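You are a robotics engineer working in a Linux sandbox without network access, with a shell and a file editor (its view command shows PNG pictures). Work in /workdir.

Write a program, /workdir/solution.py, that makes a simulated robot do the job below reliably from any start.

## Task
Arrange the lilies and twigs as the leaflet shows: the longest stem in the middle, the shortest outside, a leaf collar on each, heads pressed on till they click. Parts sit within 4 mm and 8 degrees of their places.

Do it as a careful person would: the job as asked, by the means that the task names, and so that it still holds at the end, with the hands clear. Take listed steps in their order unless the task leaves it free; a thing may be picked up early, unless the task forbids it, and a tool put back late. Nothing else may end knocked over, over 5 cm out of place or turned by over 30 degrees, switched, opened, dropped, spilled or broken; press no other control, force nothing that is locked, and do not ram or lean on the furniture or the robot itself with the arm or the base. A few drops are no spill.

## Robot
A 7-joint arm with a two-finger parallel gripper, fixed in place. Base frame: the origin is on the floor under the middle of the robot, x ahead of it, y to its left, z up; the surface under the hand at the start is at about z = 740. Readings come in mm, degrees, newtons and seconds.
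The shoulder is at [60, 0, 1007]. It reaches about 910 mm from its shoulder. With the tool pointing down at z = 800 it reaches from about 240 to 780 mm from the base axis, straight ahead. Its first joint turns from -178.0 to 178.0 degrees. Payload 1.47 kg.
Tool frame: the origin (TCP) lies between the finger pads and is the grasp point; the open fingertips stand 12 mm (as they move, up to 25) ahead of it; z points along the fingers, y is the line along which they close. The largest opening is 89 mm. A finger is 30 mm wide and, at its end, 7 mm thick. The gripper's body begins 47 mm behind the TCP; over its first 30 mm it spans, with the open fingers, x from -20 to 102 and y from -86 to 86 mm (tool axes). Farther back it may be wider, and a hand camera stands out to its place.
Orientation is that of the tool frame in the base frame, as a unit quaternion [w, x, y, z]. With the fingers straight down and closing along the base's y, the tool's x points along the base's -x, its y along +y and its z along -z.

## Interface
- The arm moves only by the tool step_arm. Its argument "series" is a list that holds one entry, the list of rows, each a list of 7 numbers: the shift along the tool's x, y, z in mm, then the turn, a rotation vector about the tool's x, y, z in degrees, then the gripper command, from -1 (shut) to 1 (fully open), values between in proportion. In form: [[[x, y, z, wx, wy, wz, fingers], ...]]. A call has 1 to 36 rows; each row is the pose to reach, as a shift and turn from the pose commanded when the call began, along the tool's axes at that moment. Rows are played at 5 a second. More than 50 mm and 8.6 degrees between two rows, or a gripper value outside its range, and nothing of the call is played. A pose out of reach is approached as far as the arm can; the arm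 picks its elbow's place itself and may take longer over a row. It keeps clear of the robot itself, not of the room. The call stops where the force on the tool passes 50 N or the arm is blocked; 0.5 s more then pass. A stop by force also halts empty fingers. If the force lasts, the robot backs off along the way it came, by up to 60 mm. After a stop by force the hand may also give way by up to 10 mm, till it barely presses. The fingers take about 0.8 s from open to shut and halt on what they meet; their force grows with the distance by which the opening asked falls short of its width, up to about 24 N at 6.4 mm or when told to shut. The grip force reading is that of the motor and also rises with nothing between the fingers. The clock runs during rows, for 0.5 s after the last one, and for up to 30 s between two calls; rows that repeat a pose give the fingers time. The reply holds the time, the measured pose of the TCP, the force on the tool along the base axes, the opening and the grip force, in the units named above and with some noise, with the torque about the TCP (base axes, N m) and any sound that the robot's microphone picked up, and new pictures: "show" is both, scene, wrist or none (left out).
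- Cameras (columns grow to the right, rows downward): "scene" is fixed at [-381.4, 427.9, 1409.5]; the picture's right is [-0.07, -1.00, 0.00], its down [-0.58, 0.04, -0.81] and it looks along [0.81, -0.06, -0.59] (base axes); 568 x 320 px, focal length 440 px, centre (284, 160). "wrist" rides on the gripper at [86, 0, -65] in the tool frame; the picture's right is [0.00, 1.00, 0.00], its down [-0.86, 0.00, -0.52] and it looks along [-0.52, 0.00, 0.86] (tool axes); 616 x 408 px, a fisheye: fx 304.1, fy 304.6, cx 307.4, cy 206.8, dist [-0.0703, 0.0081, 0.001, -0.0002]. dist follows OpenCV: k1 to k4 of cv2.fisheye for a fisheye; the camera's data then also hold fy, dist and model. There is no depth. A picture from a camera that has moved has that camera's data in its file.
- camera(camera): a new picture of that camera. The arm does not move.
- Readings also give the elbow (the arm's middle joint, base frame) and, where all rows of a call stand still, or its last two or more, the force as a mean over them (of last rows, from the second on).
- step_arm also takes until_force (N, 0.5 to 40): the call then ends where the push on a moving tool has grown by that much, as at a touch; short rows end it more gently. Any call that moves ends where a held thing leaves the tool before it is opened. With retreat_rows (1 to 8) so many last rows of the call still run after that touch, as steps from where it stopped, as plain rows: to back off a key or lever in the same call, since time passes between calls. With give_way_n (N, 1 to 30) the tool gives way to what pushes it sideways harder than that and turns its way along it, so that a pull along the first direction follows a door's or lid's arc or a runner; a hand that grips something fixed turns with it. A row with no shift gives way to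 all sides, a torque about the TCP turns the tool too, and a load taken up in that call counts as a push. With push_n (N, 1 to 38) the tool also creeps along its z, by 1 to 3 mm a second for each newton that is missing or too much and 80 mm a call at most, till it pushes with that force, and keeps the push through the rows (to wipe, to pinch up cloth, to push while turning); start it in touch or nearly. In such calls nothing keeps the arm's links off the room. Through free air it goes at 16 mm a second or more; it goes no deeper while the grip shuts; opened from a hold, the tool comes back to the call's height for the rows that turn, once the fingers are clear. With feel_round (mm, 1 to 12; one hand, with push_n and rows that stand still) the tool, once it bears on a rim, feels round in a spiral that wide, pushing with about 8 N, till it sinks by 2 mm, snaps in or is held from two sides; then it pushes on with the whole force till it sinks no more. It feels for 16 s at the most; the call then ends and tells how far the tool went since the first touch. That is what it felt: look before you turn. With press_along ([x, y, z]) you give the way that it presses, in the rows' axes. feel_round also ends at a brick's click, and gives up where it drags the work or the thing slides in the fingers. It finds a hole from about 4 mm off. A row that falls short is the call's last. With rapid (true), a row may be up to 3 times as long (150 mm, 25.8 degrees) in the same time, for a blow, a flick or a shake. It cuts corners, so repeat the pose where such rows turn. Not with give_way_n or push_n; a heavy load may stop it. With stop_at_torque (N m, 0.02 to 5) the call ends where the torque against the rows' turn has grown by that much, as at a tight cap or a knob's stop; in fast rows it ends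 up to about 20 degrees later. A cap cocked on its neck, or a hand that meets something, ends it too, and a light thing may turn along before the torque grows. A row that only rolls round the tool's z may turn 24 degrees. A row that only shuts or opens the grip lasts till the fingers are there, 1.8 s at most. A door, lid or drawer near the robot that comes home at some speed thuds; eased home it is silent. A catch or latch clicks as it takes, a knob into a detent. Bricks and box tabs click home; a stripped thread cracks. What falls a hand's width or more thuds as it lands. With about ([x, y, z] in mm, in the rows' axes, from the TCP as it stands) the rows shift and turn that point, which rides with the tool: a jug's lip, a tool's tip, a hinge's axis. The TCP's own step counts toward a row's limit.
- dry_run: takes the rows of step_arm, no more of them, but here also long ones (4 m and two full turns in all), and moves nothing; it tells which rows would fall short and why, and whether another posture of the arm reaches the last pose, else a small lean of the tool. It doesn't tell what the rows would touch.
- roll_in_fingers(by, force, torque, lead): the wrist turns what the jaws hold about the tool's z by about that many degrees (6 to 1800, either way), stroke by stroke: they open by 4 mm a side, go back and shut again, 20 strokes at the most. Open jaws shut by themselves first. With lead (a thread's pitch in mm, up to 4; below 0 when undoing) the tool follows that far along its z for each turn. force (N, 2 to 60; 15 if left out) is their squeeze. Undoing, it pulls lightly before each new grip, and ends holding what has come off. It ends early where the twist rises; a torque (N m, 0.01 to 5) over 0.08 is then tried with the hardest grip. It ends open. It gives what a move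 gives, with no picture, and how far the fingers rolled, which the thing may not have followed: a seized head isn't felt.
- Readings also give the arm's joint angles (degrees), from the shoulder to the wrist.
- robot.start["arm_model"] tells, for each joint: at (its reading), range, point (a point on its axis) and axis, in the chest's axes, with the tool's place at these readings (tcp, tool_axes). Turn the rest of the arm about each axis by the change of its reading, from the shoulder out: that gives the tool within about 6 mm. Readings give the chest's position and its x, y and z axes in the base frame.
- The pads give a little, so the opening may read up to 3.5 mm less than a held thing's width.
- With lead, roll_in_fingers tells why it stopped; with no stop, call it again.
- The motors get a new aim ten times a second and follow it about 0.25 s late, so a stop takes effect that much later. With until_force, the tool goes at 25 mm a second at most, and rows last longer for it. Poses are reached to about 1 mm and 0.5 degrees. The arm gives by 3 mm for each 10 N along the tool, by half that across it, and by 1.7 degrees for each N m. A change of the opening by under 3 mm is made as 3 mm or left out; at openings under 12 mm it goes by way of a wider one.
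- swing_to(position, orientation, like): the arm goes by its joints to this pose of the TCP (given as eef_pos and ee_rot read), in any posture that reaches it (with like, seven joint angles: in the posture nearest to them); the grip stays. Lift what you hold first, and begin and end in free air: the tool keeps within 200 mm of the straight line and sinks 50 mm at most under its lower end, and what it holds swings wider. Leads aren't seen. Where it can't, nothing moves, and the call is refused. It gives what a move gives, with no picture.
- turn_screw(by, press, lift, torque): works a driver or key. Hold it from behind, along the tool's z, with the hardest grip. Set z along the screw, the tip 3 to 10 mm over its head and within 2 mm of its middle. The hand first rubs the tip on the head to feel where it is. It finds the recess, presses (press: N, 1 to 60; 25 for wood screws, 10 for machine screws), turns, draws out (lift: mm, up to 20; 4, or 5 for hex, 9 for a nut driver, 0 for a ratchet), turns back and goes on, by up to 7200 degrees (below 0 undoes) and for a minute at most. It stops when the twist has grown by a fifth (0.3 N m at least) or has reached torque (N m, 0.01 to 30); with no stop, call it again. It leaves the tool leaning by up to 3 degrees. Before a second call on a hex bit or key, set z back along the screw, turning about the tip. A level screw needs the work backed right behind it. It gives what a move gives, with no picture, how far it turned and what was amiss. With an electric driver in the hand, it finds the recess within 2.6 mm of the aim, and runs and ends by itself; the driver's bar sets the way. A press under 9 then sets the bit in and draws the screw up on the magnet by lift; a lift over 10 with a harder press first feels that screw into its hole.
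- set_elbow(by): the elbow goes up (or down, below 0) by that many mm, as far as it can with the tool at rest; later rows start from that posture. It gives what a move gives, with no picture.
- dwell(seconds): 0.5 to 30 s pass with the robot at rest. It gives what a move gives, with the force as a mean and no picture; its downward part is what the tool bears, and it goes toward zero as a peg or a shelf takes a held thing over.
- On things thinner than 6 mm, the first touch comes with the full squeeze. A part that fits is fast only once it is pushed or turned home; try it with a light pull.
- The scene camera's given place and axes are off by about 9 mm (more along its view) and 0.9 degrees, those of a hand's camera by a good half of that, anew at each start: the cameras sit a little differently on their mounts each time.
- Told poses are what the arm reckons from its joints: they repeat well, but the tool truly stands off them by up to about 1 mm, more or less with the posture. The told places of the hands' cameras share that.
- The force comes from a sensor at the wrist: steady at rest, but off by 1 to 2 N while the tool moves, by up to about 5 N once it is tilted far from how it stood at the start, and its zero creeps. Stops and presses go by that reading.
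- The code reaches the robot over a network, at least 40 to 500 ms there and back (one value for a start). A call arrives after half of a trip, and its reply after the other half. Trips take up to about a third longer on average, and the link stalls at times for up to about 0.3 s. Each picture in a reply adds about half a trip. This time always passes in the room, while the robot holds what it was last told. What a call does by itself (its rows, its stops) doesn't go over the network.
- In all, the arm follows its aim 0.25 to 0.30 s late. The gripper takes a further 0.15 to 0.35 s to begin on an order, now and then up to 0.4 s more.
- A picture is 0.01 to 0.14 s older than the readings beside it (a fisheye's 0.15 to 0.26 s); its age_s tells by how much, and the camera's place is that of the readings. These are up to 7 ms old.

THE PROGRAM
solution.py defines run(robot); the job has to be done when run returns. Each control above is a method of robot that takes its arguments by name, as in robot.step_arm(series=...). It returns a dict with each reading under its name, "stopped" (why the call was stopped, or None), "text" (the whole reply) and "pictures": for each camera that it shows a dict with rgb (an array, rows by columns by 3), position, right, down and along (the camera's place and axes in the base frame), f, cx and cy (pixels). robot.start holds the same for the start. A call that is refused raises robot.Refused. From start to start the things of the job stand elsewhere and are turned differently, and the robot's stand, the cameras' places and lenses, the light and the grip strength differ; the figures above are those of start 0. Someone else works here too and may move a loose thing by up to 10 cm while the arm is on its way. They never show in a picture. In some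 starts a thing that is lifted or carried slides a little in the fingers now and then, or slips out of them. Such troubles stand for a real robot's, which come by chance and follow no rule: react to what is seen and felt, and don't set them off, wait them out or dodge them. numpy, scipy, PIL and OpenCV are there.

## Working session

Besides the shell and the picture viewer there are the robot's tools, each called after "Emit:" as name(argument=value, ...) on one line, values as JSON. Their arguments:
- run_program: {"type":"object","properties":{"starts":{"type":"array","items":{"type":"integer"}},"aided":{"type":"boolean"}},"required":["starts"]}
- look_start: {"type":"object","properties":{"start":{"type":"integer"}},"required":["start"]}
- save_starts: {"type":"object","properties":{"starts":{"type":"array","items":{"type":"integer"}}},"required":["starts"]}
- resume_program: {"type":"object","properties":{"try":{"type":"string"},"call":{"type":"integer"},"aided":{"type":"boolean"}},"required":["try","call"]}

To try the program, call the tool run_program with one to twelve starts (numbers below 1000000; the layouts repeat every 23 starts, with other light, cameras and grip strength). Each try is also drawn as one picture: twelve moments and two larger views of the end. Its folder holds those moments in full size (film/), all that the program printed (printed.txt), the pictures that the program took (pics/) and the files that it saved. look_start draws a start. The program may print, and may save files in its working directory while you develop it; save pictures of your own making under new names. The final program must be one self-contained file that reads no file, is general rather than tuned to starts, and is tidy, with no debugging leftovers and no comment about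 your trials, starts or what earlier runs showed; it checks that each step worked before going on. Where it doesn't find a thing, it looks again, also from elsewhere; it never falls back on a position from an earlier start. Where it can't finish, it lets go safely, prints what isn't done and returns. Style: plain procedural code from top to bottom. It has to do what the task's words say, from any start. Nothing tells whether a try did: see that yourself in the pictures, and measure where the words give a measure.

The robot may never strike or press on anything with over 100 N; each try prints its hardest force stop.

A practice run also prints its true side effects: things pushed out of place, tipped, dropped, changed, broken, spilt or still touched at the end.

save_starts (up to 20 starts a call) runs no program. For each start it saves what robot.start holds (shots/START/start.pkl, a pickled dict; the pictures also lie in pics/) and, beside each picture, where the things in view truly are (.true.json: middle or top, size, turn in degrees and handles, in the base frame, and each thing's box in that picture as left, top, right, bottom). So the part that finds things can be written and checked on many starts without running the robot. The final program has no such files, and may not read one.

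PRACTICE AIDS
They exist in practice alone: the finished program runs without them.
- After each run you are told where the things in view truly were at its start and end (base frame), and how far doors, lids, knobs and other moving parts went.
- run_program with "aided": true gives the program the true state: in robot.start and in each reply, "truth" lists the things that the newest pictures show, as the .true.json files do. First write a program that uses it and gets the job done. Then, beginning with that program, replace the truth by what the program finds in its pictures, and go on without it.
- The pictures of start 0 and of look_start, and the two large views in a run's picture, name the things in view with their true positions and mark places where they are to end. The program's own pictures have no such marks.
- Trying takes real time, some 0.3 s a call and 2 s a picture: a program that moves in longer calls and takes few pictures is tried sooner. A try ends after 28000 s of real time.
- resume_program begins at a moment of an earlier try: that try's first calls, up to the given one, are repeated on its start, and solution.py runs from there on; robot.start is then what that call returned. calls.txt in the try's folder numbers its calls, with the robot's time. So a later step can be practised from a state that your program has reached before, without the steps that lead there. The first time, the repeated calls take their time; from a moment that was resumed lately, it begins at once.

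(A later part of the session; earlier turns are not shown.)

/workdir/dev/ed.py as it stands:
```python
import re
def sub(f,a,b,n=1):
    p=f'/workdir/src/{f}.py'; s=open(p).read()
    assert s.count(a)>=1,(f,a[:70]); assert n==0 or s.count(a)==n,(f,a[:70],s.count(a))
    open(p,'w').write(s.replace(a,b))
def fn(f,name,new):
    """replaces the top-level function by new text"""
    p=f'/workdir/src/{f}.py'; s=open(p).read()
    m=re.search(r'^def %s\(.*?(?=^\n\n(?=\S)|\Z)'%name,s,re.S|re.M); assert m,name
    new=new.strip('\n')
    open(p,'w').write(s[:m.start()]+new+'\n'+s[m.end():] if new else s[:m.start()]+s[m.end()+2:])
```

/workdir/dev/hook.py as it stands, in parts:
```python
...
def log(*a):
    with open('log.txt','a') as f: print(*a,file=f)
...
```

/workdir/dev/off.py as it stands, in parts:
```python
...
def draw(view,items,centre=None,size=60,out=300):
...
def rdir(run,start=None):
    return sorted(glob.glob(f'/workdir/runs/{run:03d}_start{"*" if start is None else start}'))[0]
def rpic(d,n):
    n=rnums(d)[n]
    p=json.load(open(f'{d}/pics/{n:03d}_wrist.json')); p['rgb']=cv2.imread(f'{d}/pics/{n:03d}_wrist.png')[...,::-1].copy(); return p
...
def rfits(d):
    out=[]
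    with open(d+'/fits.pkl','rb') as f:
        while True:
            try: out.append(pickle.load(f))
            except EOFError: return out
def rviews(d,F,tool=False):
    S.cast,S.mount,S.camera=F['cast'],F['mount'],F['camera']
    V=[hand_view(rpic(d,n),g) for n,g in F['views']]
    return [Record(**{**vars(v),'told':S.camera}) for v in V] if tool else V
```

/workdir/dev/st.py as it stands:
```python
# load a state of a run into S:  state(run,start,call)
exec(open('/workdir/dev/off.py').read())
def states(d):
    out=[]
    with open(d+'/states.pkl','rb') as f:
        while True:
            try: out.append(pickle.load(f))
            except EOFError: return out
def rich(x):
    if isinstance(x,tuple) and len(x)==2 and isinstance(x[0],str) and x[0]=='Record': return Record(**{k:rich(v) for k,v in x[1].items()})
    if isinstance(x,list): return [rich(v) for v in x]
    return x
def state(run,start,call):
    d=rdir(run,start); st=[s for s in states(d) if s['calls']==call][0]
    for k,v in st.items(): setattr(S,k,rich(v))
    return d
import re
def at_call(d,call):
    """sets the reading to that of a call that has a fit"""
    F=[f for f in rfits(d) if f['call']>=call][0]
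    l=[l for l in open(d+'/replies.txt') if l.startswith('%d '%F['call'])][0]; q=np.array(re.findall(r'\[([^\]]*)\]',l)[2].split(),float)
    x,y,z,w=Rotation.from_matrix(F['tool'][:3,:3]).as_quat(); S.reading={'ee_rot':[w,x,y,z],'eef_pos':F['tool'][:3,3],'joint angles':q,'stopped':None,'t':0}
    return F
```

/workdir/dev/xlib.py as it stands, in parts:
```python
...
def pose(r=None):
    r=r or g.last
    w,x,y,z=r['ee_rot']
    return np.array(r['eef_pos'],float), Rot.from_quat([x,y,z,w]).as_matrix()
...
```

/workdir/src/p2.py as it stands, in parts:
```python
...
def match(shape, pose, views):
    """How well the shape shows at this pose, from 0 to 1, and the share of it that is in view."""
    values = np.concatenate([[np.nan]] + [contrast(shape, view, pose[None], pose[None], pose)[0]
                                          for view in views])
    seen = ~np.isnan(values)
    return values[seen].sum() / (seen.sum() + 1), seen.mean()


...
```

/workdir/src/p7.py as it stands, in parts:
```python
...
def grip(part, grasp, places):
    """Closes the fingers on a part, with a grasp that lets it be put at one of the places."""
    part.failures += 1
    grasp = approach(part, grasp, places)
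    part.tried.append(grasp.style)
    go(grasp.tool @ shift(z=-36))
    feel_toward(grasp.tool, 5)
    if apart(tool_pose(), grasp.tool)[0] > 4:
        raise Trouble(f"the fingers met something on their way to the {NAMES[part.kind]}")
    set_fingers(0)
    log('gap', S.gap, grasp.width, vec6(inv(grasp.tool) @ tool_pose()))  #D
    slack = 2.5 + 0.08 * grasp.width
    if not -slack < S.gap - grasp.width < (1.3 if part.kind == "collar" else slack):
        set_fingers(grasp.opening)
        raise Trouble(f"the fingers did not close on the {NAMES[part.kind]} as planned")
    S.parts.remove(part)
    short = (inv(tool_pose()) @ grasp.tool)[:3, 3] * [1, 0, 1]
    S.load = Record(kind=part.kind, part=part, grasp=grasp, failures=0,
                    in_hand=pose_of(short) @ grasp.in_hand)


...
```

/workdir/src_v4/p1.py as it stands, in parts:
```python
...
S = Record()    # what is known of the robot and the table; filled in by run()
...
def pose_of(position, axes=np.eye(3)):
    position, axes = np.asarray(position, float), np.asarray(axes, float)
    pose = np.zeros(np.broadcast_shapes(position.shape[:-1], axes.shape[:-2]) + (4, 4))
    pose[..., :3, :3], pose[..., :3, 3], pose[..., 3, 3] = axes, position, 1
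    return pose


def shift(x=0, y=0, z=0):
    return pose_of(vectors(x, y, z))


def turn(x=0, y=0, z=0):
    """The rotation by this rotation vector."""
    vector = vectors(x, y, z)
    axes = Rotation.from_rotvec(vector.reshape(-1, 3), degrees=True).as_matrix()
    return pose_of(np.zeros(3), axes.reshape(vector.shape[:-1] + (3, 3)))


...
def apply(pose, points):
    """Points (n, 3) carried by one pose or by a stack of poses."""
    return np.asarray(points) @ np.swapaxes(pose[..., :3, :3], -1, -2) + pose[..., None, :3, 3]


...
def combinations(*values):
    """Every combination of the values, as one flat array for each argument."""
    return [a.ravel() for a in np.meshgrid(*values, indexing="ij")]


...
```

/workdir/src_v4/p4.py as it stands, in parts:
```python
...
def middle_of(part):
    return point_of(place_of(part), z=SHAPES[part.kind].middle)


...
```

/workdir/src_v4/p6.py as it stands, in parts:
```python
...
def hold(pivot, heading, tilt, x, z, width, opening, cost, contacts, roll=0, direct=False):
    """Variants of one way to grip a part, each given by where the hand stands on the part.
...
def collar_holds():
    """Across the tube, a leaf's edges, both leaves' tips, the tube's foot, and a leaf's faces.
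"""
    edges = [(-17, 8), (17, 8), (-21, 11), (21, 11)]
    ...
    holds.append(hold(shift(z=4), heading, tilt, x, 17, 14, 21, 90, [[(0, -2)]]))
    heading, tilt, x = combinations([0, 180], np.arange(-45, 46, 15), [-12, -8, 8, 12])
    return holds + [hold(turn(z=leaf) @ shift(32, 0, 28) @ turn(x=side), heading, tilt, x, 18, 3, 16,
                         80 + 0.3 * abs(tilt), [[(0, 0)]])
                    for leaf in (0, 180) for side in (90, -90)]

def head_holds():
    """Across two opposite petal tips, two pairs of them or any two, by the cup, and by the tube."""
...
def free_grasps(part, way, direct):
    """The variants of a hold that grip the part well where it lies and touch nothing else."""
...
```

```bash
cd /workdir && sed -n '728,737p' runs/025_start26/replies.txt | cut -c1-140; W=150 ./lg 25 26 19 19 | grep -v "stand\|^plan" | head -60;  python - <<'EOF'
exec(open('/workdir/dev/st.py').read())
d=rdir(25,26)
ims=[rpic(d,n)['rgb'][...,::-1] for n in (210,211,212,213)]
cv2.imwrite('v/a.png',np.vstack([np.hstack(ims[:2]),np.hstack(ims[2:])])[::1,::1])
EOF
```

```text
727 1991.5 [469.5, 414.1, 987.7] [-0.2, 0.8, 1.7] 56.0 27.5 [ 48.  12. -18. 109.  60.  59.  70.] stopped in row 11: the force on the tool ch
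728 1997.7 [471.5, 414.7, 986.9] [-1.0, 0.3, 13.6] 56.0 28.0 [ 48.  13. -18. 109.  60.  59.  69.] None []
729 2005.4 [472.8, 415.2, 980.5] [-0.7, 0.1, 21.1] 56.0 27.2 [ 47.  13. -17. 110.  62.  58.  67.] None ['heard: snap']
730 2008.1 [473.3, 415.6, 979.9] [-0.2, 0.4, 0.3] 67.6 0.0 [ 47.  13. -17. 110.  62.  58.  67.] None []
731 2009.5 [469.9, 415.0, 974.3] [-0.3, 0.7, 0.6] 67.6 0.0 [ 47.  14. -17. 110.  61.  58.  68.] stopped in row 3: the force on the tool chan
732 2011.4 [439.2, 404.8, 1002.7] [-0.2, 0.7, 0.2] 67.6 0.0 [ 48.   6. -16. 115.  58.  58.  72.] None []
733 2013.5 [470.8, 417.3, 980.4] [-2.3, 1.2, 8.1] 68.4 0.5 [ 47.  13. -16. 110.  60.  58.  68.] None []
734 2016.9 [423.5, 374.2, 1065.3] [-0.1, 0.9, 0.6] 67.6 0.0 [ 47.  -4. -16. 116.  50.  62.  79.] None []
735 2022.1 [397.3, 425.1, 1102.8] [0.3, -0.2, -0.7] 67.6 0.1 [ 59.  -2.   7. 109. -48.  63.  88.] None []
736 2023.5 [398.4, 424.3, 1062.6] [0.1, -0.5, -0.6] 67.6 0.0 [ 58.  -1.   7. 114. -50.  59.  92.] None []
=== step 19 [] call 742 t 2040 real 1354
 fit placed5 twig #748 p221 d [1. -0.1 0. 0.2 0.1 -0. ] score 0.66 0.76 ERR [0.1 -0.7 0.1] tilt 13/13 yaw -13/-9.0
 fit placed6 twig #748 p221 d [1.2 -0.3 0. -0.2 -1.4 -0. ] score 0.60 0.81 ERR [0.2 -0.2 0.1] tilt 10/10 yaw 2/12.0
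 fit placed7 twig #748 p221 d [-0.6 -0.2 0. -0.9 0.2 0. ] score 0.51 0.83 ERR [0.5 -0.6 0.2] tilt 9/10 yaw 2/8.0
 fit placed8 twig #748 p221 d [-0.4 0.1 0. -0.6 -0.3 -0. ] score 0.62 0.73 ERR [0.7 -0.9 0.3] tilt 13/13 yaw 2/14.0
 fit placed0 collar #748 p221 d [0.4 -0.8 -0.2 0.7 -0.7 -0.5] score 0.87 0.20 0.74 -2.37 ERR [-0.7 -0.6 0.8] tilt 14/13 yaw -169/-168.0
 fit placed4 collar #748 p221 d [-0.3 -1.7 -1.9 1.4 0.7 7.6] score 0.80 0.16 -0.78 8.17 ERR [0.8 -0.7 -0.9] tilt 14/13 yaw 88/-92.0
 fit placed4 collar #757 p225 d [0. 0.6 -2.4 0.6 -0.1 0.2] score 0.83 0.25 -3.20 8.33 ERR [0.9 -1.1 -3.3] tilt 14/13 yaw 89/-92.0
 fit placed1 collar #757 p225 d [1.2 0.7 1.2 -0.3 0.9 -2.2] score 0.88 0.34 1.88 -3.19 ERR [-0.2 -0.1 1.5] tilt 7/8 yaw -111/69.0
 fit placed3 collar #757 p225 d [-2.7 -0.3 1.7 -1.9 -2. 71.4] score 0.89 0.16 2.92 71.20 ERR [0.4 -1. 2.6] tilt 7/8 yaw -87/-86.0
 fit placed3 collar #765 p229 d [0.4 -0.3 -0.3 0.3 0.2 1.1] score 0.90 0.17 2.61 72.34 ERR [0.1 -1.5 2.3] tilt 7/8 yaw -86/-86.0
 fit placed2 collar #765 p229 d [5.2 -0.7 0.4 0.5 2.8 14.5] score 0.92 0.18 0.60 12.79 ERR [0.9 -1.1 1. ] tilt 1/1 yaw 50/-130.0
 fit placed2 collar #773 p233 d [0. 0. -0.2 -0. 0.2 -0.6] score 0.86 0.18 0.39 12.21 ERR [0.9 -1. 0.8] tilt 1/1 yaw 49/-130.0
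 fit placed0 white #773 p233 d [-0.2 -1.2 1.9 0.4 0.2 -12.7] score 0.74 0.56 1.64 -13.27 ERR [112. -102.2 -50.7] tilt 13/1 yaw 124/-145.0
 fit placed4 white #773 p233 d [2.7 -2.2 0.4 1.6 1.8 4.2] score 0.67 0.59 1.41 4.20 ERR [-110.9 108. -50.9] tilt 12/1 yaw 21/-145.0
 fit placed1 yellow #773 p233 d [1.9 -2.4 -1.8 1.2 0.9 2.9] score 0.75 0.50 -0.79 19.09 ERR [121.5 -114.8 -1.1] tilt 8/8 yaw -24/64.0
 fit placed3 yellow #773 p233 d [-3.2 2.1 0.8 -0.9 -1.7 -11.9] score 0.73 0.47 0.42 -13.18 ERR [-0.7 -1. 0.2] tilt 7/8 yaw 64/64.0
 fit placed2 white #773 p233 d [0. 0.3 2.1 -0.3 0.1 1.3] score 0.65 0.60 3.06 17.16 ERR [0.1 -1. 3.1] tilt 1/1 yaw 154/-145.0
=== step 19 [] call 773 t 2139 real 1402
nudge plan -7.9 24 0 44 330 20 225 lag -20.8 doubt 0.3 cost 51+3
 fit placed4 collar #779 p235 d [0.5 -0.8 3.2 1.4 -0. -0.4] score 0.87 0.24 -0.02 7.97 ERR [1.5 -0.1 -0.1] tilt 13/13 yaw 88/-92.0
nudge plan -7.6 24 0 44 330 20 225 lag -20.5 doubt 0.3 cost 51+3
 fit placed4 collar #786 p237 d [-0.7 0.5 0.7 1.1 -0.4 -0.9] score 0.88 0.29 0.75 -0.54 ERR [0.8 0.5 0.7] tilt 12/13 yaw 80/-101.0
=== step 19 [] call 786 t 2181 real 1428
TROUBLE a leaf collar sits askew and cannot be reached 
=== step 19 [] call 787 t 2184 real 1433
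TROUBLE a leaf collar sits askew and cannot be reached 
=== step 19 [] call 789 t 2191 real 1437
TROUBLE a leaf collar sits askew and cannot be reached 
=== step 19 [] call 791 t 2199 real 1442
TROUBLE a leaf collar sits askew and cannot be reached 
=== step 19 [] call 793 t 2206 real 1446
TROUBLE a leaf collar sits askew and cannot be reached 
=== step 19 [] call 795 t 2214 real 1451
nudge plan -11.6 2 0 44 240 5 180 lag -21.8 doubt 1.3 cost 35+1
 fit placed2 collar #803 p239 d [-0.9 -2.1 -0.4 1.9 -0.8 1. ] score 0.83 0.31 -0.02 13.23 ERR [1.1 -0.5 0.3] tilt 3/2 yaw 50/-130.0
nudge plan -12.6 3 0 44 240 5 180 lag -21.4 doubt 1.3 cost 45+1
 fit placed2 collar #810 p241 d [0. 0.7 0.5 0.2 0. -3.7] score 0.87 0.33 0.51 -2.98 ERR [0.8 -0.1 0.8] tilt 3/2 yaw 34/-146.0
=== step 19 [] call 810 t 2254 real 1476
 fit placed5 twig #817 p245 d [-0.1 -0.2 0. 0.4 -0. -0. ] score 0.64 0.74 ERR [0.7 -0.7 -0.1] tilt 13/13 yaw -13/-9.0
 fit placed6 twig #817 p245 d [-0.6 -0.4 0. 0.1 0. 0. ] score 0.59 0.99 ERR [0.6 0.1 -0.1] tilt 10/10 yaw 1/12.0
 fit placed7 twig #817 p245 d [-0.2 -0.4 0. 0.2 -0.3 -0. ] score 0.52 1.00 ERR [0.7 -0.5 -0. ] tilt 10/10 yaw 2/8.0
 fit placed8 twig #817 p245 d [-0.5 -0.2 0. 0.3 -0.2 0. ] score 0.60 0.72 ERR [0.9 -0.7 0.1] tilt 13/13 yaw 2/14.0
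 fit placed0 collar #817 p245 d [0.8 0.5 0.2 -0.1 -0.1 0.1] score 0.86 0.17 0.96 -2.30 ERR [-0.4 -0.5 1. ] tilt 14/13 yaw -169/-168.0
 fit placed4 collar #817 p245 d [-1.1 0.2 2.3 -0.5 -0.9 0.3] score 0.82 0.15 3.00 -0.33 ERR [1.2 -0.7 3.1] tilt 11/13 yaw 80/-100.0
 fit placed1 collar #817 p245 d [1.1 0. -0.9 0.2 0.6 0.3] score 0.83 0.41 0.99 -2.85 ERR [0.2 -0.4 0.6] tilt 7/8 yaw -111/69.0
 fit placed3 collar #817 p245 d [0.6 -0.5 -1.4 0.3 -0.2 -1.3] score 0.91 0.16 1.22 71.08 ERR [0.7 -1.3 0.9] tilt 7/8 yaw -87/-86.0
 fit placed3 collar #823 p249 d [-0.4 -0.5 -3.1 0.6 -0.3 0.8] score 0.91 0.19 -1.88 71.89 ERR [0.4 -1.1 -2.2] tilt 8/8 yaw -86/-86.0
 fit placed2 collar #823 p249 d [-0.6 -0.3 0.3 -0.1 -0.1 0.2] score 0.90 0.23 0.86 -2.78 ERR [0.4 -0.7 1.1] tilt 3/2 yaw 34/-146.0
 fit placed0 white #823 p249 d [-0.9 0.4 -0.6 -0.3 -0.3 -0.3] score 0.72 0.67 1.08 -13.54 ERR [110. -100.5 -51.5] tilt 14/2 yaw 123/-145.0
 fit placed4 white #823 p249 d [-0.8 -0.6 0.7 0.4 -0.3 1. ] score 0.68 0.56 2.10 5.18 ERR [-113.4 110.1 -50.1] tilt 12/2 yaw 22/-145.0
 fit placed1 yellow #823 p249 d [-0.4 -0.8 -0.2 0.3 -0.1 -0.5] score 0.73 0.48 -0.97 18.53 
 fit placed3 yellow #823 p249 d [-1. 0.1 0.5 -0.1 -0.5 0.2] score 0.71 0.41 0.94 -12.99 
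 fit placed2 white #823 p249 d [-2.6 1.4 0.7 -0.6 -1.1 0.3] score 0.65 0.61 3.76 17.47 ERR [0.3 -1. 3.8] tilt 2/2 yaw 154/-145.0
tries [2, 1, 1, 1, 1, 1, 1, 1, 1, 1, 1, 1, 1, 1, 1, 2, 1, 2, 3, 9]
untwist [-51.3 31.8 130.8 85.4 -26.6 113.3 30.6] [46.3 -14. 0. 87. 0. 106. 4.7]
```

View /workdir/v/a.png

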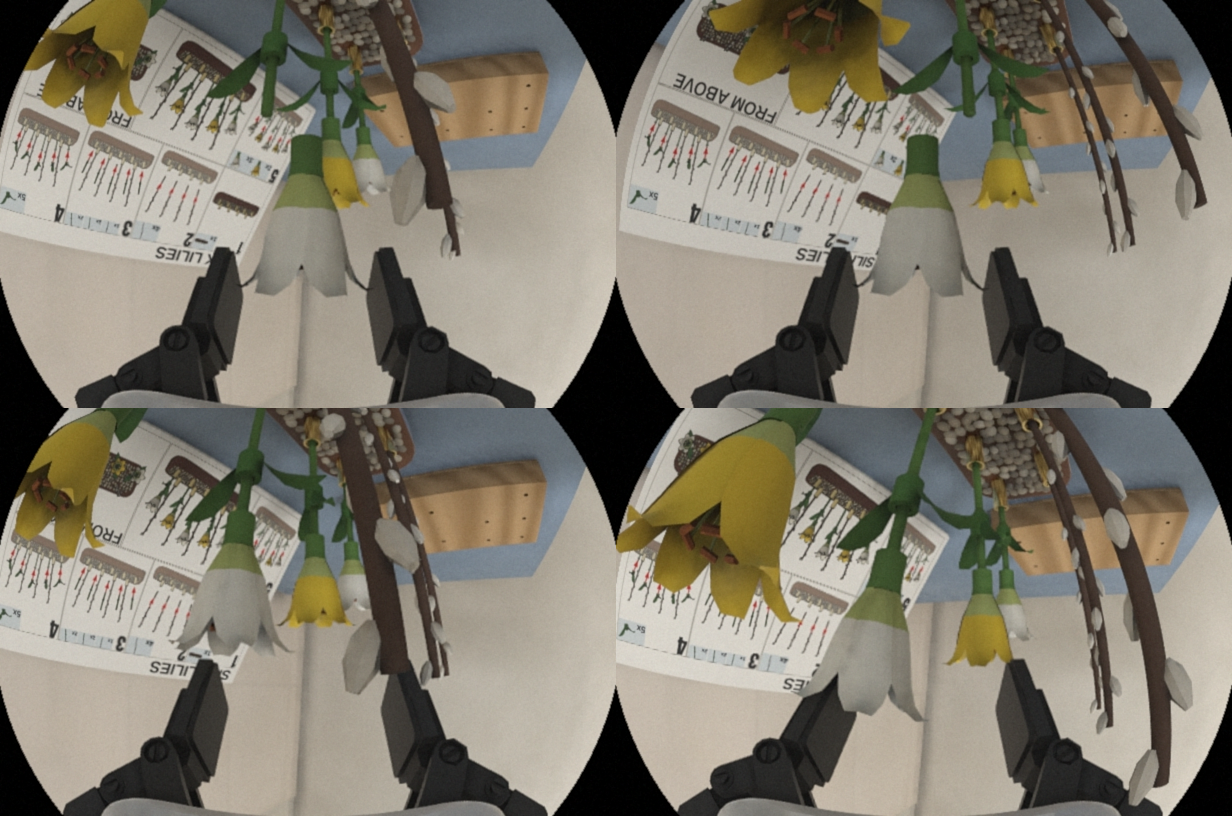

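```bash
cd /workdir && sed -n '732p' runs/025_start26/replies.txt | cut -c100-600; ls runs/025_start26 | head; sed -n '729,734p' runs/025_start26/calls.txt | cut -c1-400; for r in runs/02[1-5]*; do [ -f $r/replies.txt ] && grep -A2 "heard: snap" $r/replies.txt | cut -c1-75 | sed -n '1,3p;9,11p'; done | head -40
```

```text
pped in row 3: the force on the tool changed by as much as was asked; the commanded pose now lies on the row's line, as far along as the tool got []
calls.txt
film
film.png
fits.pkl
log.txt
pics
printed.txt
replies.txt
solution.py
states.pkl
729 2005.4 s step_arm
730 2008.1 s step_arm
731 2009.5 s step_arm
732 2011.4 s step_arm
733 2013.5 s step_arm
734 2016.9 s step_arm
618 1653.6 [309.7, 463.9, 929.4] [-1.3, 1.8, 17.2] 55.9 27.9 [ 77.  38.  11
619 1656.3 [309.2, 463.7, 929.9] [0.7, -0.1, 1.3] 68.0 0.1 [ 77.  38.  11. 
620 1659.7 [260.3, 495.7, 945.4] [1.0, 0.1, 1.0] 68.0 0.2 [ 82.  42.  12.  
684 1813.9 [349.1, 399.1, 959.3] [-0.9, -0.4, 16.3] 55.9 27.9 [ 50.  17.  2
685 1816.1 [349.4, 399.3, 959.2] [0.8, -0.3, 0.9] 68.0 0.1 [ 50.  17.  29. 
686 1819.3 [306.6, 423.8, 991.0] [0.0, 0.2, 0.9] 68.0 0.0 [ 54.  18.  31. 1
443 1299.4 [541.0, 418.0, 932.1] [3.9, 3.0, 25.5] 56.0 27.6 [  46.   21.   
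444 1302.4 [541.0, 418.0, 931.7] [0.6, -0.5, 2.5] 67.5 0.1 [  46.   21.    
445 1306.1 [497.3, 415.9, 961.5] [0.4, -0.4, 2.5] 67.5 0.1 [  47.   14.    
533 1565.9 [485.0, 372.8, 956.1] [2.5, 1.6, 25.8] 56.0 27.7 [ 40.   5.   8.
534 1569.0 [485.2, 372.5, 956.4] [0.8, -0.6, 2.4] 67.5 0.0 [ 40.   5.   8. 
535 1572.7 [441.2, 366.3, 985.7] [0.8, -0.5, 2.4] 67.5 0.0 [  41.   -3.   1
434 1262.4 [610.7, -48.3, 936.4] [2.2, 0.7, 16.2] 56.0 27.7 [ -6.  28.  20.
435 1265.4 [610.6, -48.1, 936.9] [0.1, -0.2, 0.6] 67.8 0.0 [ -6.  28.  20. 
436 1269.1 [615.3, -10.2, 977.5] [0.1, -0.2, 0.6] 67.8 0.1 [ -2.  29.  20. 
487 1409.8 [531.1, -52.8, 955.2] [1.4, 1.3, 16.7] 56.0 28.2 [-12.  26.  40.
488 1412.8 [530.8, -52.9, 955.7] [0.4, 0.6, 0.6] 67.5 0.1 [-12.  26.  40. 1
489 1416.3 [524.4, 10.7, 959.5] [0.8, 0.5, 0.7] 67.8 0.0 [ -4.  30.  41. 11
472 1293.0 [594.4, 304.4, 919.0] [0.6, -0.8, 22.8] 56.0 27.8 [ 6. 41. -0. 9
473 1296.0 [593.9, 305.1, 919.7] [-2.0, 2.0, 1.0] 67.6 0.1 [ 6. 41. -0. 98.
474 1299.7 [597.8, 239.5, 907.0] [-1.9, 1.7, 1.1] 67.6 0.1 [ 1. 42. -3. 97.
562 1550.0 [530.9, 382.6, 951.3] [1.3, -0.2, 21.4] 56.0 27.1 [ 64.  51. -10
563 1553.0 [530.6, 382.4, 951.9] [-0.7, 1.1, 0.2] 67.6 0.1 [ 64.  51. -10. 
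564 1556.1 [504.4, 422.3, 962.5] [-0.4, 0.9, 0.0] 67.6 0.0 [ 67.  58. -10. 
439 1258.7 [540.8, 418.6, 931.3] [4.0, 2.8, 25.5] 56.0 28.1 [  56.   21.  -
440 1261.2 [540.8, 418.4, 930.9] [0.4, -0.4, 2.5] 67.5 0.0 [  56.   21.  -1
441 1265.0 [498.2, 415.4, 961.9] [0.5, -0.4, 2.5] 67.5 0.2 [  58.   14.   -
531 1527.3 [484.6, 371.5, 956.2] [2.6, 1.4, 25.6] 55.5 28.0 [ 21.   5.  27.
532 1530.5 [484.1, 371.7, 956.7] [0.8, -0.8, 2.4] 67.5 0.0 [ 21.   5.  27. 
533 1534.0 [440.6, 364.7, 988.1] [0.7, -0.6, 2.1] 67.5 0.0 [  22.   -4.   2
537 1345.4 [365.9, 280.2, 936.8] [0.7, 3.0, 1.2] 56.0 27.6 [ 52.  18. -22. 
538 1347.2 [366.2, 280.1, 936.3] [0.9, 3.1, -0.4] 67.9 0.1 [ 52.  18. -22. 
539 1350.6 [405.1, 282.9, 988.4] [1.2, 3.3, -0.7] 67.9 0.1 [ 48.  24. -22. 
644 1564.0 [414.9, 332.1, 959.2] [-0.1, 1.1, 15.9] 56.0 28.4 [ 38.  46. -11
645 1566.7 [414.8, 331.3, 959.6] [1.1, 3.8, -1.1] 67.6 0.0 [ 38.  46. -11. 
646 1568.7 [438.5, 336.1, 971.8] [1.0, 3.6, -0.8] 67.6 0.0 [ 35.  56.  -9. 
```

```bash
cd /workdir && cat > dev/eg.py <<'EOF'
# engage statistics: eg.py firstrun sort
import glob,re,sys
first,sort=int(sys.argv[1]),sys.argv[2].split(',')
for f in sorted(glob.glob('/workdir/runs/0*/log.txt')):
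    run=int(f.split('/')[3][:3])
    if run<first: continue
    out=[]
    for blk in open(f).read().split('=== step')[1:]:
        m=re.match(r" (\d+) \[\('(\w+)', (\d)",blk)
        if not m or m[2] not in sort: continue
        E=re.findall(r'engage \[\s*(\S+)\s+(\S+?)\s*\] (\w+) height (\S+) of (\S+)',blk)
        if not E: continue
        P=re.findall(r'plan \w+ .*?array\(\[(.*?)\]',blk)
        st=[float(x) for x in P[-1].split(',')] if P else None
        e=E[-1]; ok=float(e[3])<float(e[4])-5
        out.append('s%s %s n%d %s'%(m[1],'w%.0f t%.0f'%(st[1],st[2]) if st else '-',len(E),'(%.1f,%.1f)h%.0f'%(float(e[0]),float(e[1]),float(e[3])) if ok else 'FAIL'))
    if out: print(f.split('/')[3],' | '.join(out))
EOF
python dev/eg.py 9 white,yellow; echo; python dev/eg.py 18 collar
```

```text
023_start31 s14 w56 t-45 n2 (-2.0,0.0)h1 | s15 w56 t-45 n1 (-2.0,0.0)h2 | s16 w56 t-45 n1 (-2.0,0.0)h1
024_start36 s14 w56 t-35 n2 (-1.7,0.0)h-0 | s15 w56 t-65 n1 (-1.7,0.0)h2 | s16 w56 t-75 n1 (-1.7,0.0)h3 | s17 w56 t-55 n1 (-1.7,0.0)h2 | s18 w56 t-65 n1 (-1.7,0.0)h3
025_start26 s14 w56 t-75 n12 (-3.4,0.0)h5 | s15 w56 t-45 n1 (-1.7,0.0)h2 | s16 w56 t-65 n3 (-0.8,1.5)h2 | s17 w56 t-45 n1 (-0.8,1.5)h2 | s18 w56 t-45 n7 (0.0,2.9)h-3 | s18 - n9 (-1.7,0.0)h2
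025_start31 s14 w56 t-45 n2 (-1.7,0.0)h1 | s15 w56 t-55 n1 (-1.7,0.0)h2 | s16 w56 t-45 n1 (-1.7,0.0)h1 | s17 w56 t-65 n1 (-1.7,0.0)h2 | s18 - n1 (-1.7,0.0)h2
025_start41 s14 w56 t-45 n1 (0.0,0.0)h3 | s15 w56 t-75 n14 FAIL | s15 - n2 (-1.7,0.0)h2 | s16 w56 t-55 n1 (-1.7,0.0)h2 | s17 w56 t-55 n1 (-1.7,0.0)h2 | s18 w56 t-55 n1 (-1.7,0.0)h2

023_start31 s9 w14 t15 n1 (0.0,0.0)h-1 | s10 w14 t-15 n1 (0.0,0.0)h-0 | s11 w14 t-15 n1 (0.0,0.0)h0 | s12 w14 t0 n1 (0.0,0.0)h-0 | s13 w14 t0 n1 (0.0,0.0)h-0
023_start41 s9 w14 t15 n1 (0.0,0.0)h-0
023_start48 s9 w14 t15 n1 (0.0,0.0)h-0 | s10 w14 t-15 n1 (0.0,0.0)h1
024_start36 s9 w14 t0 n1 (0.0,0.0)h-2 | s10 w14 t15 n1 (0.0,0.0)h1 | s11 w14 t0 n1 (0.0,0.0)h-0 | s12 w14 t-15 n1 (0.0,0.0)h1 | s13 w14 t0 n1 (0.0,0.0)h-2
025_start26 s9 w14 t0 n2 (-1.7,0.0)h-2 | s10 w14 t0 n1 (-1.7,0.0)h-1 | s11 w14 t0 n1 (-1.7,0.0)h-0 | s12 w14 t0 n1 (-1.7,0.0)h0 | s13 w14 t-15 n1 (-1.7,0.0)h1
025_start31 s9 w14 t0 n1 (0.0,0.0)h-1 | s10 w14 t15 n1 (0.0,0.0)h0 | s11 w14 t-15 n1 (0.0,0.0)h0 | s12 w14 t-15 n1 (0.0,0.0)h0 | s13 w14 t0 n1 (0.0,0.0)h-0
025_start41 s9 w14 t0 n2 (-1.7,0.0)h-2 | s10 w14 t-30 n2 (0.0,0.0)h-0 | s11 w14 t0 n1 (0.0,0.0)h-1 | s12 w14 t0 n1 (0.0,0.0)h-0 | s13 w14 t0 n1 (0.0,0.0)h-0
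025_start48 s9 w14 t15 n1 (0.0,0.0)h-1 | s10 w14 t0 n1 (0.0,0.0)h0 | s11 w14 t0 n1 (0.0,0.0)h0 | s12 w14 t0 n1 (0.0,0.0)h0
```

```bash
cd /workdir && cat > dev/tt.py <<'EOF'
# true changes of things on the stand over time: tt.py run start
exec(open('/workdir/dev/st.py').read())
d=rdir(int(sys.argv[1]),sys.argv[2]); last={}
for F in rfits(d):
    if not F['truth']: continue
    st=F['fixtures']['stand']
    for t in F['truth']:
        if 'stand' in t['name'] or 'twig' in t['name'] or 'centre' not in t: continue
        c=np.array(t['centre'],float); l=apply(inv(st),[c])[0]
        if abs(l[1]+22)>15 or abs(l[0])>175 or l[2]<70: continue
        k=int(round(l[0]/70))+2; key=(k,t['name'].split()[-1]); y=t['yaw']
        if key in last and abs((y-last[key][0]+180)%360-180)>3 and F['tag']!='load': print(key,'calls',last[key][1],'->',F['call'],'yaw',last[key][0],'->',y,'z',c[2])
        if F['tag']!='load' or key in last: last[key]=(y,F['call'])
EOF
python dev/tt.py 25 26; grep "=== step 1[3-9]" runs/025_start26/log.txt | cut -c1-50 | tr '\n' ' '; echo; python dev/tt.py 25 31;  python dev/tt.py 24 36
```

```text
(1, 'stem') calls 353 -> 359 yaw -82.0 -> -77.0 z 840.0
(4, 'collar') calls 377 -> 377 yaw -157.0 -> -99.0 z 840.0
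(4, 'collar') calls 377 -> 377 yaw -99.0 -> -157.0 z 958.0
(4, 'collar') calls 377 -> 377 yaw -157.0 -> -99.0 z 840.0
(4, 'collar') calls 377 -> 377 yaw -99.0 -> -157.0 z 958.0
(2, 'collar') calls 701 -> 733 yaw -142.0 -> -128.0 z 891.0
(3, 'stem') calls 701 -> 733 yaw -54.0 -> -64.0 z 840.0
(2, 'stem') calls 701 -> 733 yaw -66.0 -> -49.0 z 853.0
(3, 'collar') calls 701 -> 733 yaw -158.0 -> -86.0 z 866.0
(2, 'head') calls 701 -> 733 yaw -162.0 -> -143.0 z 946.0
(3, 'head') calls 701 -> 733 yaw 74.0 -> 64.0 z 921.0
(4, 'collar') calls 779 -> 786 yaw -92.0 -> -101.0 z 840.0
(2, 'collar') calls 803 -> 810 yaw -130.0 -> -146.0 z 891.0
=== step 13 [('collar', 2, 80)] call 386 t 1093 re === step 14 [('white', 0, 0)] call 412 t 1163 real === step 15 [('white', 4, 0)] call 476 t 1304 real === step 15 [('white', 4, 0)] call 503 t 1383 real === step 16 [('yellow', 1, 0)] call 531 t 1463 rea === step 17 [('yellow', 3, 0)] call 566 t 1560 rea === step 17 [('yellow', 3, 0)] call 594 t 1647 rea === step 18 [('white', 2, 0)] call 625 t 1736 real === step 18 [('white', 2, 0)] call 652 t 1828 real === step 18 [('white', 2, 0)] call 694 t 1930 real === step 19 [] call 742 t 2040 real 1354 === step 19 [] call 773 t 2139 real 1402 === step 19 [] call 786 t 2181 real 1428 === step 19 [] call 787 t 2184 real 1433 === step 19 [] call 789 t 2191 real 1437 === step 19 [] call 791 t 2199 real 1442 === step 19 [] call 793 t 2206 real 1446 === step 19 [] call 795 t 2214 real 1451 === step 19 [] call 810 t 2254 real 1476 
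(0, 'stem') calls 257 -> 263 yaw -2.0 -> 3.0 z 827.0
(4, 'collar') calls 337 -> 337 yaw 162.0 -> 104.0 z 958.0
(4, 'collar') calls 337 -> 337 yaw 104.0 -> 162.0 z 840.0
(4, 'collar') calls 337 -> 337 yaw 162.0 -> 104.0 z 958.0
(4, 'collar') calls 337 -> 337 yaw 104.0 -> 162.0 z 840.0
(3, 'collar') calls 402 -> 402 yaw -61.0 -> 104.0 z 866.0
(3, 'collar') calls 402 -> 402 yaw 104.0 -> -61.0 z 987.0
(3, 'collar') calls 402 -> 402 yaw -61.0 -> 104.0 z 866.0
(3, 'collar') calls 402 -> 402 yaw 104.0 -> -61.0 z 987.0
(4, 'collar') calls 372 -> 372 yaw -52.0 -> -110.0 z 958.0
(4, 'collar') calls 372 -> 372 yaw -110.0 -> -52.0 z 840.0
(4, 'collar') calls 372 -> 372 yaw -52.0 -> -110.0 z 958.0
(4, 'collar') calls 372 -> 372 yaw -110.0 -> -52.0 z 840.0
```

```bash
cd /workdir && W=170 ./lg 25 48 13 13 | head -32;  python - <<'EOF'
exec(open('/workdir/dev/st.py').read())
d=rdir(25,48)
F=[f for f in rfits(d) if f['call']>411 and f['tag']=='part']
ims=[]
for f in F[:2]:
    for v in rviews(d,f)[:3]: ims.append(draw(v,[(f['kind'],f['after'])],size=70,out=400))
while len(ims)%3: ims.append(ims[0]*0)
cv2.imwrite('v/a.png',np.vstack([np.hstack(ims[i:i+3]) for i in range(0,len(ims),3)]))
EOF
```

```text
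=== step 13 [('collar', 2, 80)] call 411 t 1135 real 738
plan collar [616.9 -115. 748.7] n 0 None
plan collar [616.9 -115. 748.7] n 0 None
TROUBLE no leaf collar can be taken as it lies 
=== step 13 [('collar', 2, 80)] call 411 t 1135 real 739
 found collar True [621.9 -119. 748. ] 0.42 [-0.3 0. 0.9]
 found collar False [621.9 -119. 748. ] 0.55 [-0.9 0.4 0. ]
plan collar [617.6 -116.2 750.4] n 0 None
plan collar [617.6 -116.2 750.4] n 8 (([28., 3., -15., 12., 1.]), '118+244', ([-13.8, 25.9, -0.3, 104.3, -4.5, 52.7, -78.2]))
 fit part collar #419 p150 d [0. -3.5 0.6 -6.3 -0.1 0.1] score 0.72 ERR [0.1 -0.4 -0.2] tilt 82/80 yaw -114/67.0
plan collar [617.2 -115.6 748.3] n 0 None
TROUBLE the leaf collar cannot be taken as it lies 
=== step 13 [('collar', 2, 80)] call 419 t 1161 real 753
plan collar [617.2 -115.6 748.3] n 0 None
plan collar [617.2 -115.6 748.3] n 0 None
TROUBLE no leaf collar can be taken as it lies 
=== step 13 [('collar', 2, 80)] call 420 t 1164 real 754
 found collar True [622.2 -116.6 748. ] 0.43 [-0.3 0.2 0.9]
 found collar False [622.2 -116.6 748. ] 0.56 [-0.9 0.4 0. ]
plan collar [617.2 -115.7 748.7] n 0 None
plan collar [617.2 -115.7 748.7] n 0 None
TROUBLE no leaf collar can be taken as it lies 
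=== step 13 [('collar', 2, 80)] call 424 t 1176 real 761
 found collar True [622.2 -116.7 748. ] 0.51 [-0.6 -0.1 0.8]
 found collar False [622.2 -116.7 748. ] 0.55 [-0.9 0.4 0. ]
plan collar [617.2 -115.5 748.1] n 0 None
plan collar [617.2 -115.5 748.1] n 0 None
TROUBLE no leaf collar can be taken as it lies 
=== step 13 [('collar', 2, 80)] call 428 t 1186 real 767
 found collar True [622.2 -116.5 748. ] 0.43 [-0.2 0.5 0.8]
 found collar False [622.2 -116.5 748. ] 0.56 [-0.9 0.4 0.1]
plan collar [617.3 -115.7 749.4] n 0 None
```

View /workdir/v/a.png

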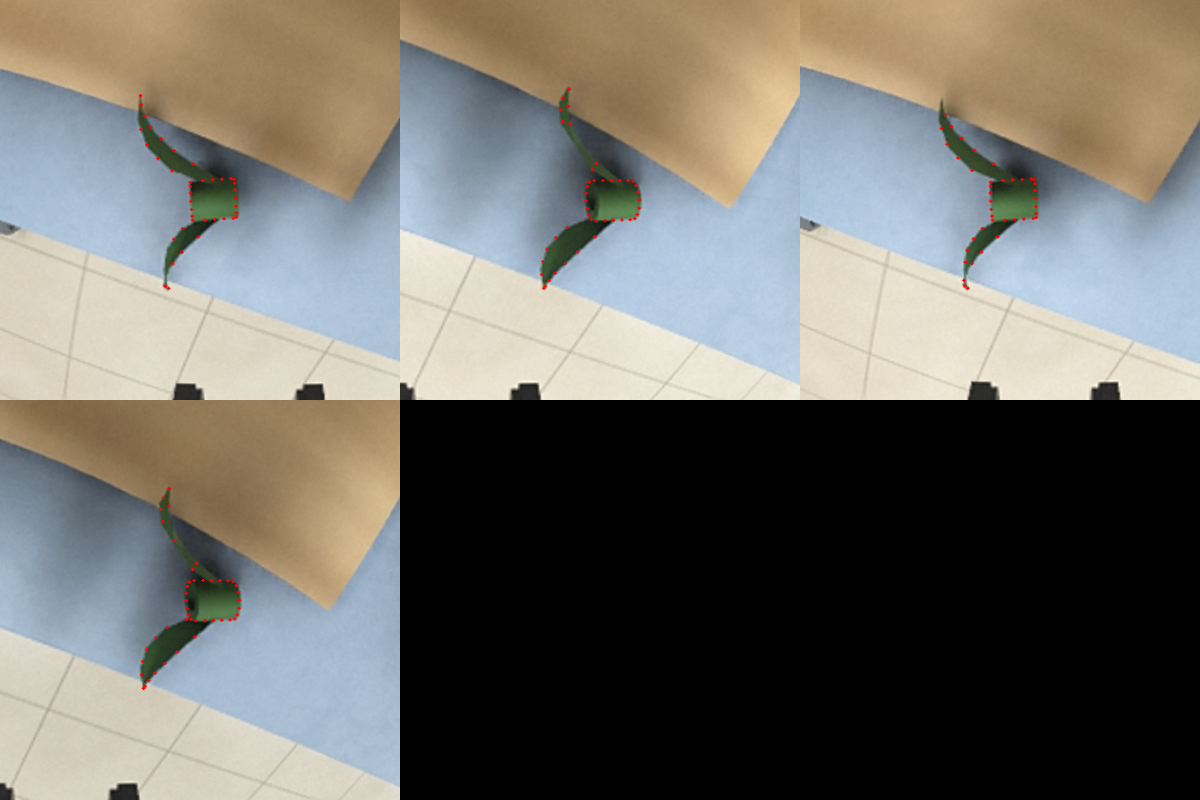

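```bash
cd /workdir && cat > dev/t18.py <<'EOF'
# grasps on a lying part under pose noise: t18.py run start call kind
exec(open('/workdir/dev/st.py').read())
state(int(sys.argv[1]),sys.argv[2],int(sys.argv[3])); kind=sys.argv[4]
rng=np.random.default_rng(1)
for part in [p for p in S.parts if p.kind==kind and p.step is None and (p.pose[2,2]<0.8)]:
    base=part.pose; print(middle_of(part),base[2,:3])
    for k in range(8):
        part.pose=pose_of(rng.normal(0,0.8,3)*(k>0))@base@shift(z=12)@turn(*rng.normal(0,3,3)*(k>0))@shift(z=-12); part.tried=[]
        out=[]
        for way in (collar_holds() if kind=='collar' else head_holds()):
            g=free_grasps(part,way,False); out.append('w%.0f:%d%s'%(way.width,len(g),'(%.0f)'%min(x.cost for x in g) if g else ''))
        print('  ',' '.join(out))
    part.pose=base
EOF
python dev/t18.py 25 48 419 collar;  python dev/t18.py 25 31 346 collar; W=170 ./lg 25 31 13 13 | grep -v stand | head -24
```

```text
[ 617.16 -115.63  748.28] [-0.19  0.97  0.15]
   w14:0 w14:0 w14:0 w84:0 w14:0 w3:0 w3:0 w3:0 w3:0
   w14:0 w14:0 w14:0 w84:0 w14:0 w3:0 w3:2(116) w3:0 w3:0
   w14:0 w14:0 w14:0 w84:0 w14:0 w3:0 w3:0 w3:0 w3:0
   w14:0 w14:0 w14:0 w84:0 w14:0 w3:0 w3:2(116) w3:0 w3:0
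   w14:0 w14:0 w14:0 w84:0 w14:0 w3:0 w3:0 w3:0 w3:0
   w14:0 w14:0 w14:0 w84:0 w14:0 w3:0 w3:0 w3:0 w3:0
   w14:0 w14:0 w14:0 w84:0 w14:0 w3:0 w3:0 w3:0 w3:0
   w14:0 w14:0 w14:0 w84:0 w14:0 w3:0 w3:0 w3:0 w3:0
[550.85  78.44 746.41] [ 0.05  1.   -0.06]
   w14:0 w14:0 w14:0 w84:0 w14:0 w3:0 w3:9(104) w3:0 w3:0
   w14:0 w14:0 w14:0 w84:0 w14:0 w3:0 w3:11(103) w3:0 w3:0
   w14:0 w14:0 w14:0 w84:0 w14:0 w3:0 w3:4(109) w3:0 w3:0
   w14:0 w14:0 w14:0 w84:0 w14:0 w3:0 w3:13(101) w3:0 w3:0
   w14:0 w14:0 w14:0 w84:0 w14:0 w3:0 w3:11(102) w3:0 w3:0
   w14:0 w14:0 w14:0 w84:0 w14:0 w3:0 w3:4(111) w3:0 w3:0
   w14:0 w14:0 w14:0 w84:12(91) w14:0 w3:0 w3:6(107) w3:4(113) w3:0
   w14:0 w14:0 w14:0 w84:4(97) w14:0 w3:0 w3:7(106) w3:0 w3:0
=== step 13 [('collar', 2, 80)] call 346 t 980 real 662
plan collar [550.8 78.4 746.4] n 0 None
plan collar [550.8 78.4 746.4] n 9 (([28., 3., 0., -8., 0.]), '109+236', ([9.4, 8.5, 0.3, 130.3, -7.2, 41.2, 143.9]))
 fit part collar #352 p133 d [0.9 1.3 -0.4 0.6 1.7 -0. ] score 0.67 ERR [-1.3 -0.7 0.5] tilt 94/89 yaw -127/54.0
plan collar [550.4 77.3 747.7] n 11 (([28., 3., 0., -8., 0.]), '111+236', ([9.3, 8.1, 0.4, 130.9, -7.9, 40.6, 142.7]))
 fit part collar #355 p134 d [-0.5 -0.5 -0.1 -1.2 0.5 0.7] score 0.67 ERR [-0.9 -0.5 0.2] tilt 93/89 yaw -127/54.0
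plan collar [550.7 77.6 747.4] n 11 (([28., 3., 0., -8., 0.]), '109+236', ([9.2, 9.3, 0.3, 128.9, -7. , 42.7, 141.3]))
gap 5.5 3 [-0.3 0.8 -0.4 0.1 0.2 -0.1]
TROUBLE the fingers did not close on the leaf collar as planned 
=== step 13 [('collar', 2, 80)] call 359 t 1020 real 681
plan collar [550.7 77.6 747.4] n 0 None
plan collar [550.7 77.6 747.4] n 11 (([28., 3., 0., 8., 0.]), '104+241', ([9.2, 9.3, 0.3, 128.9, -7. , 42.7, -38.8]))
 fit part collar #364 p136 d [-9.7 0.6 13.5 -2. 18.9 -4.3] score 0.71 ERR [-0.3 -0.1 0.2] tilt 90/89 yaw -108/73.0
plan collar [543.9 89.9 747.2] n 47 (([28.3, 83.5, 75. , 0. , 2. ]), '136+31', ([13.5, 5.8, 0.1, 140.8, -21.7, 21.6, -129.4]))
 fit part collar #367 p138 d [-0.1 0.5 0.3 0.9 -2.5 3.4] score 0.83 ERR [-0.4 0.7 0.4] tilt 91/89 yaw -110/73.0
plan collar [543.7 90.6 747.5] n 34 (([28.3, 83.5, 75. , 10. , 2. ]), '120+32', ([14.9, 7.8, 0.3, 136.7, -27.7, 26.7, -121.2]))
 fit part collar #370 p139 d [-0.3 -0.5 -0.4 0.6 0.7 -0.9] score 0.81 ERR [0.1 0.6 -0.2] tilt 92/89 yaw -109/73.0
plan collar [544.2 90.5 746.9] n 28 (([28.3, 83.5, 75. , 10. , 2. ]), '111+32', ([14.4, 7.3, 0.2, 137.9, -28.1, 24.6, -121.7]))
gap 83.5 83.5 [-0.1 0.1 -0.4 -0.1 -0.4 -0.1]
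untwist [5.9 -27.2 51.4 85. 27.4 114.1 115.2] [113.8 -14. -22.8 87. 0. 106. 142.6]
 fit load collar #381 p141 d [-0.6 -0.6 -0.1 -1.1 -2.8 -1.8] score 0.83 0.83 ERR [0.5 0.1 0.2] tilt 3/4 yaw 59/-122.0
=== step 13 [('collar', 2, 80)] call 386 t 1109 real 735
plan collar [240.7 420.5 790.9] n 137 (([12., 14., 0., 0., 0.]), '18+33', ([66.8, 4.9, 0. , 127.5, 0. , 47.8, 6.4]))
 fit part collar #392 p143 d [-0.2 0.2 -0.2 0.5 0.8 -0.9] score 0.86 ERR [0.6 -0.5 1. ] tilt 1/0 yaw 59/-120.0
```

```bash
cd /workdir && python - <<'EOF'
exec(open('/workdir/dev/ed.py').read())
sub('p6','''    """Across the tube, a leaf's edges, both leaves' tips, the tube's foot, and a leaf's faces.
"""''','''    """Across the tube, a leaf's edges, both leaves' tips, the tube's foot, the tube's two ends,
    and a leaf's faces."""''')
sub('p6','''    heading, tilt, x = combinations([0, 180], np.arange(-45, 46, 15), [-12, -8, 8, 12])
    return holds + [hold(turn(z=leaf) @ shift(32, 0, 28) @ turn(x=side), heading, tilt, x, 18, 3, 16,
                         80 + 0.3 * abs(tilt), [[(0, 0)]])
                    for leaf in (0, 180) for side in (90, -90)]''','''    heading, tilt, x = combinations([0, 180], np.arange(-30, 31, 15), [0, -3, 3])
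    holds += [hold(shift(z=8.7) @ turn(x=side), heading, tilt, x, 17, 17.5, 28, 70, [[(0, 3)]])
              for side in (90, -90)]
    heading, tilt, x = combinations([0, 180], np.arange(-45, 46, 15), [-14, -11, -8, 8, 11, 14])
    return holds + [hold(turn(z=leaf) @ shift(32, 0, 28) @ turn(x=side), heading, tilt, x, 18, 4.5, 16,
                         80 + 0.3 * abs(tilt), [[(-3, 3), (3, 3)]])
                    for leaf in (0, 180) for side in (90, -90)]''')
sub('p7','''(1.3 if part.kind == "collar" else slack)''','''(1.3 if part.kind == "collar" and places.direct else slack)''')
EOF
python dev/t18.py 25 48 419 collar;  python dev/t18.py 25 31 346 collar
```

```text
[ 617.16 -115.63  748.28] [-0.19  0.97  0.15]
   w14:0 w14:0 w14:0 w84:0 w14:0 w18:0 w18:4(102) w4:0 w4:14(108) w4:26(114) w4:0
   w14:0 w14:0 w14:0 w84:0 w14:0 w18:0 w18:2(100) w4:0 w4:14(107) w4:19(116) w4:0
   w14:0 w14:0 w14:0 w84:0 w14:0 w18:0 w18:4(100) w4:0 w4:8(113) w4:26(115) w4:0
   w14:0 w14:0 w14:0 w84:0 w14:0 w18:0 w18:2(107) w4:0 w4:17(106) w4:6(119) w4:0
   w14:0 w14:0 w14:0 w84:0 w14:0 w18:0 w18:4(104) w4:0 w4:14(108) w4:24(118) w4:0
   w14:0 w14:0 w14:0 w84:0 w14:0 w18:0 w18:4(98) w4:0 w4:14(107) w4:6(119) w4:0
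   w14:0 w14:0 w14:0 w84:0 w14:0 w18:0 w18:4(101) w4:0 w4:10(111) w4:27(111) w4:0
   w14:0 w14:0 w14:0 w84:0 w14:0 w18:0 w18:4(101) w4:0 w4:10(113) w4:27(113) w4:0
[550.85  78.44 746.41] [ 0.05  1.   -0.06]
   w14:0 w14:0 w14:0 w84:0 w14:0 w18:0 w18:0 w4:0 w4:23(97) w4:18(108) w4:0
   w14:0 w14:0 w14:0 w84:0 w14:0 w18:0 w18:0 w4:0 w4:22(97) w4:10(114) w4:0
   w14:0 w14:0 w14:0 w84:0 w14:0 w18:0 w18:0 w4:0 w4:20(98) w4:12(110) w4:0
   w14:0 w14:0 w14:0 w84:0 w14:0 w18:0 w18:0 w4:0 w4:25(97) w4:10(114) w4:0
   w14:0 w14:0 w14:0 w84:0 w14:0 w18:0 w18:0 w4:0 w4:22(97) w4:20(107) w4:0
   w14:0 w14:0 w14:0 w84:0 w14:0 w18:0 w18:0 w4:0 w4:22(99) w4:0 w4:0
   w14:0 w14:0 w14:0 w84:12(91) w14:0 w18:0 w18:0 w4:0 w4:18(97) w4:19(103) w4:0
   w14:0 w14:0 w14:0 w84:4(97) w14:0 w18:0 w18:0 w4:0 w4:20(97) w4:18(104) w4:0
```

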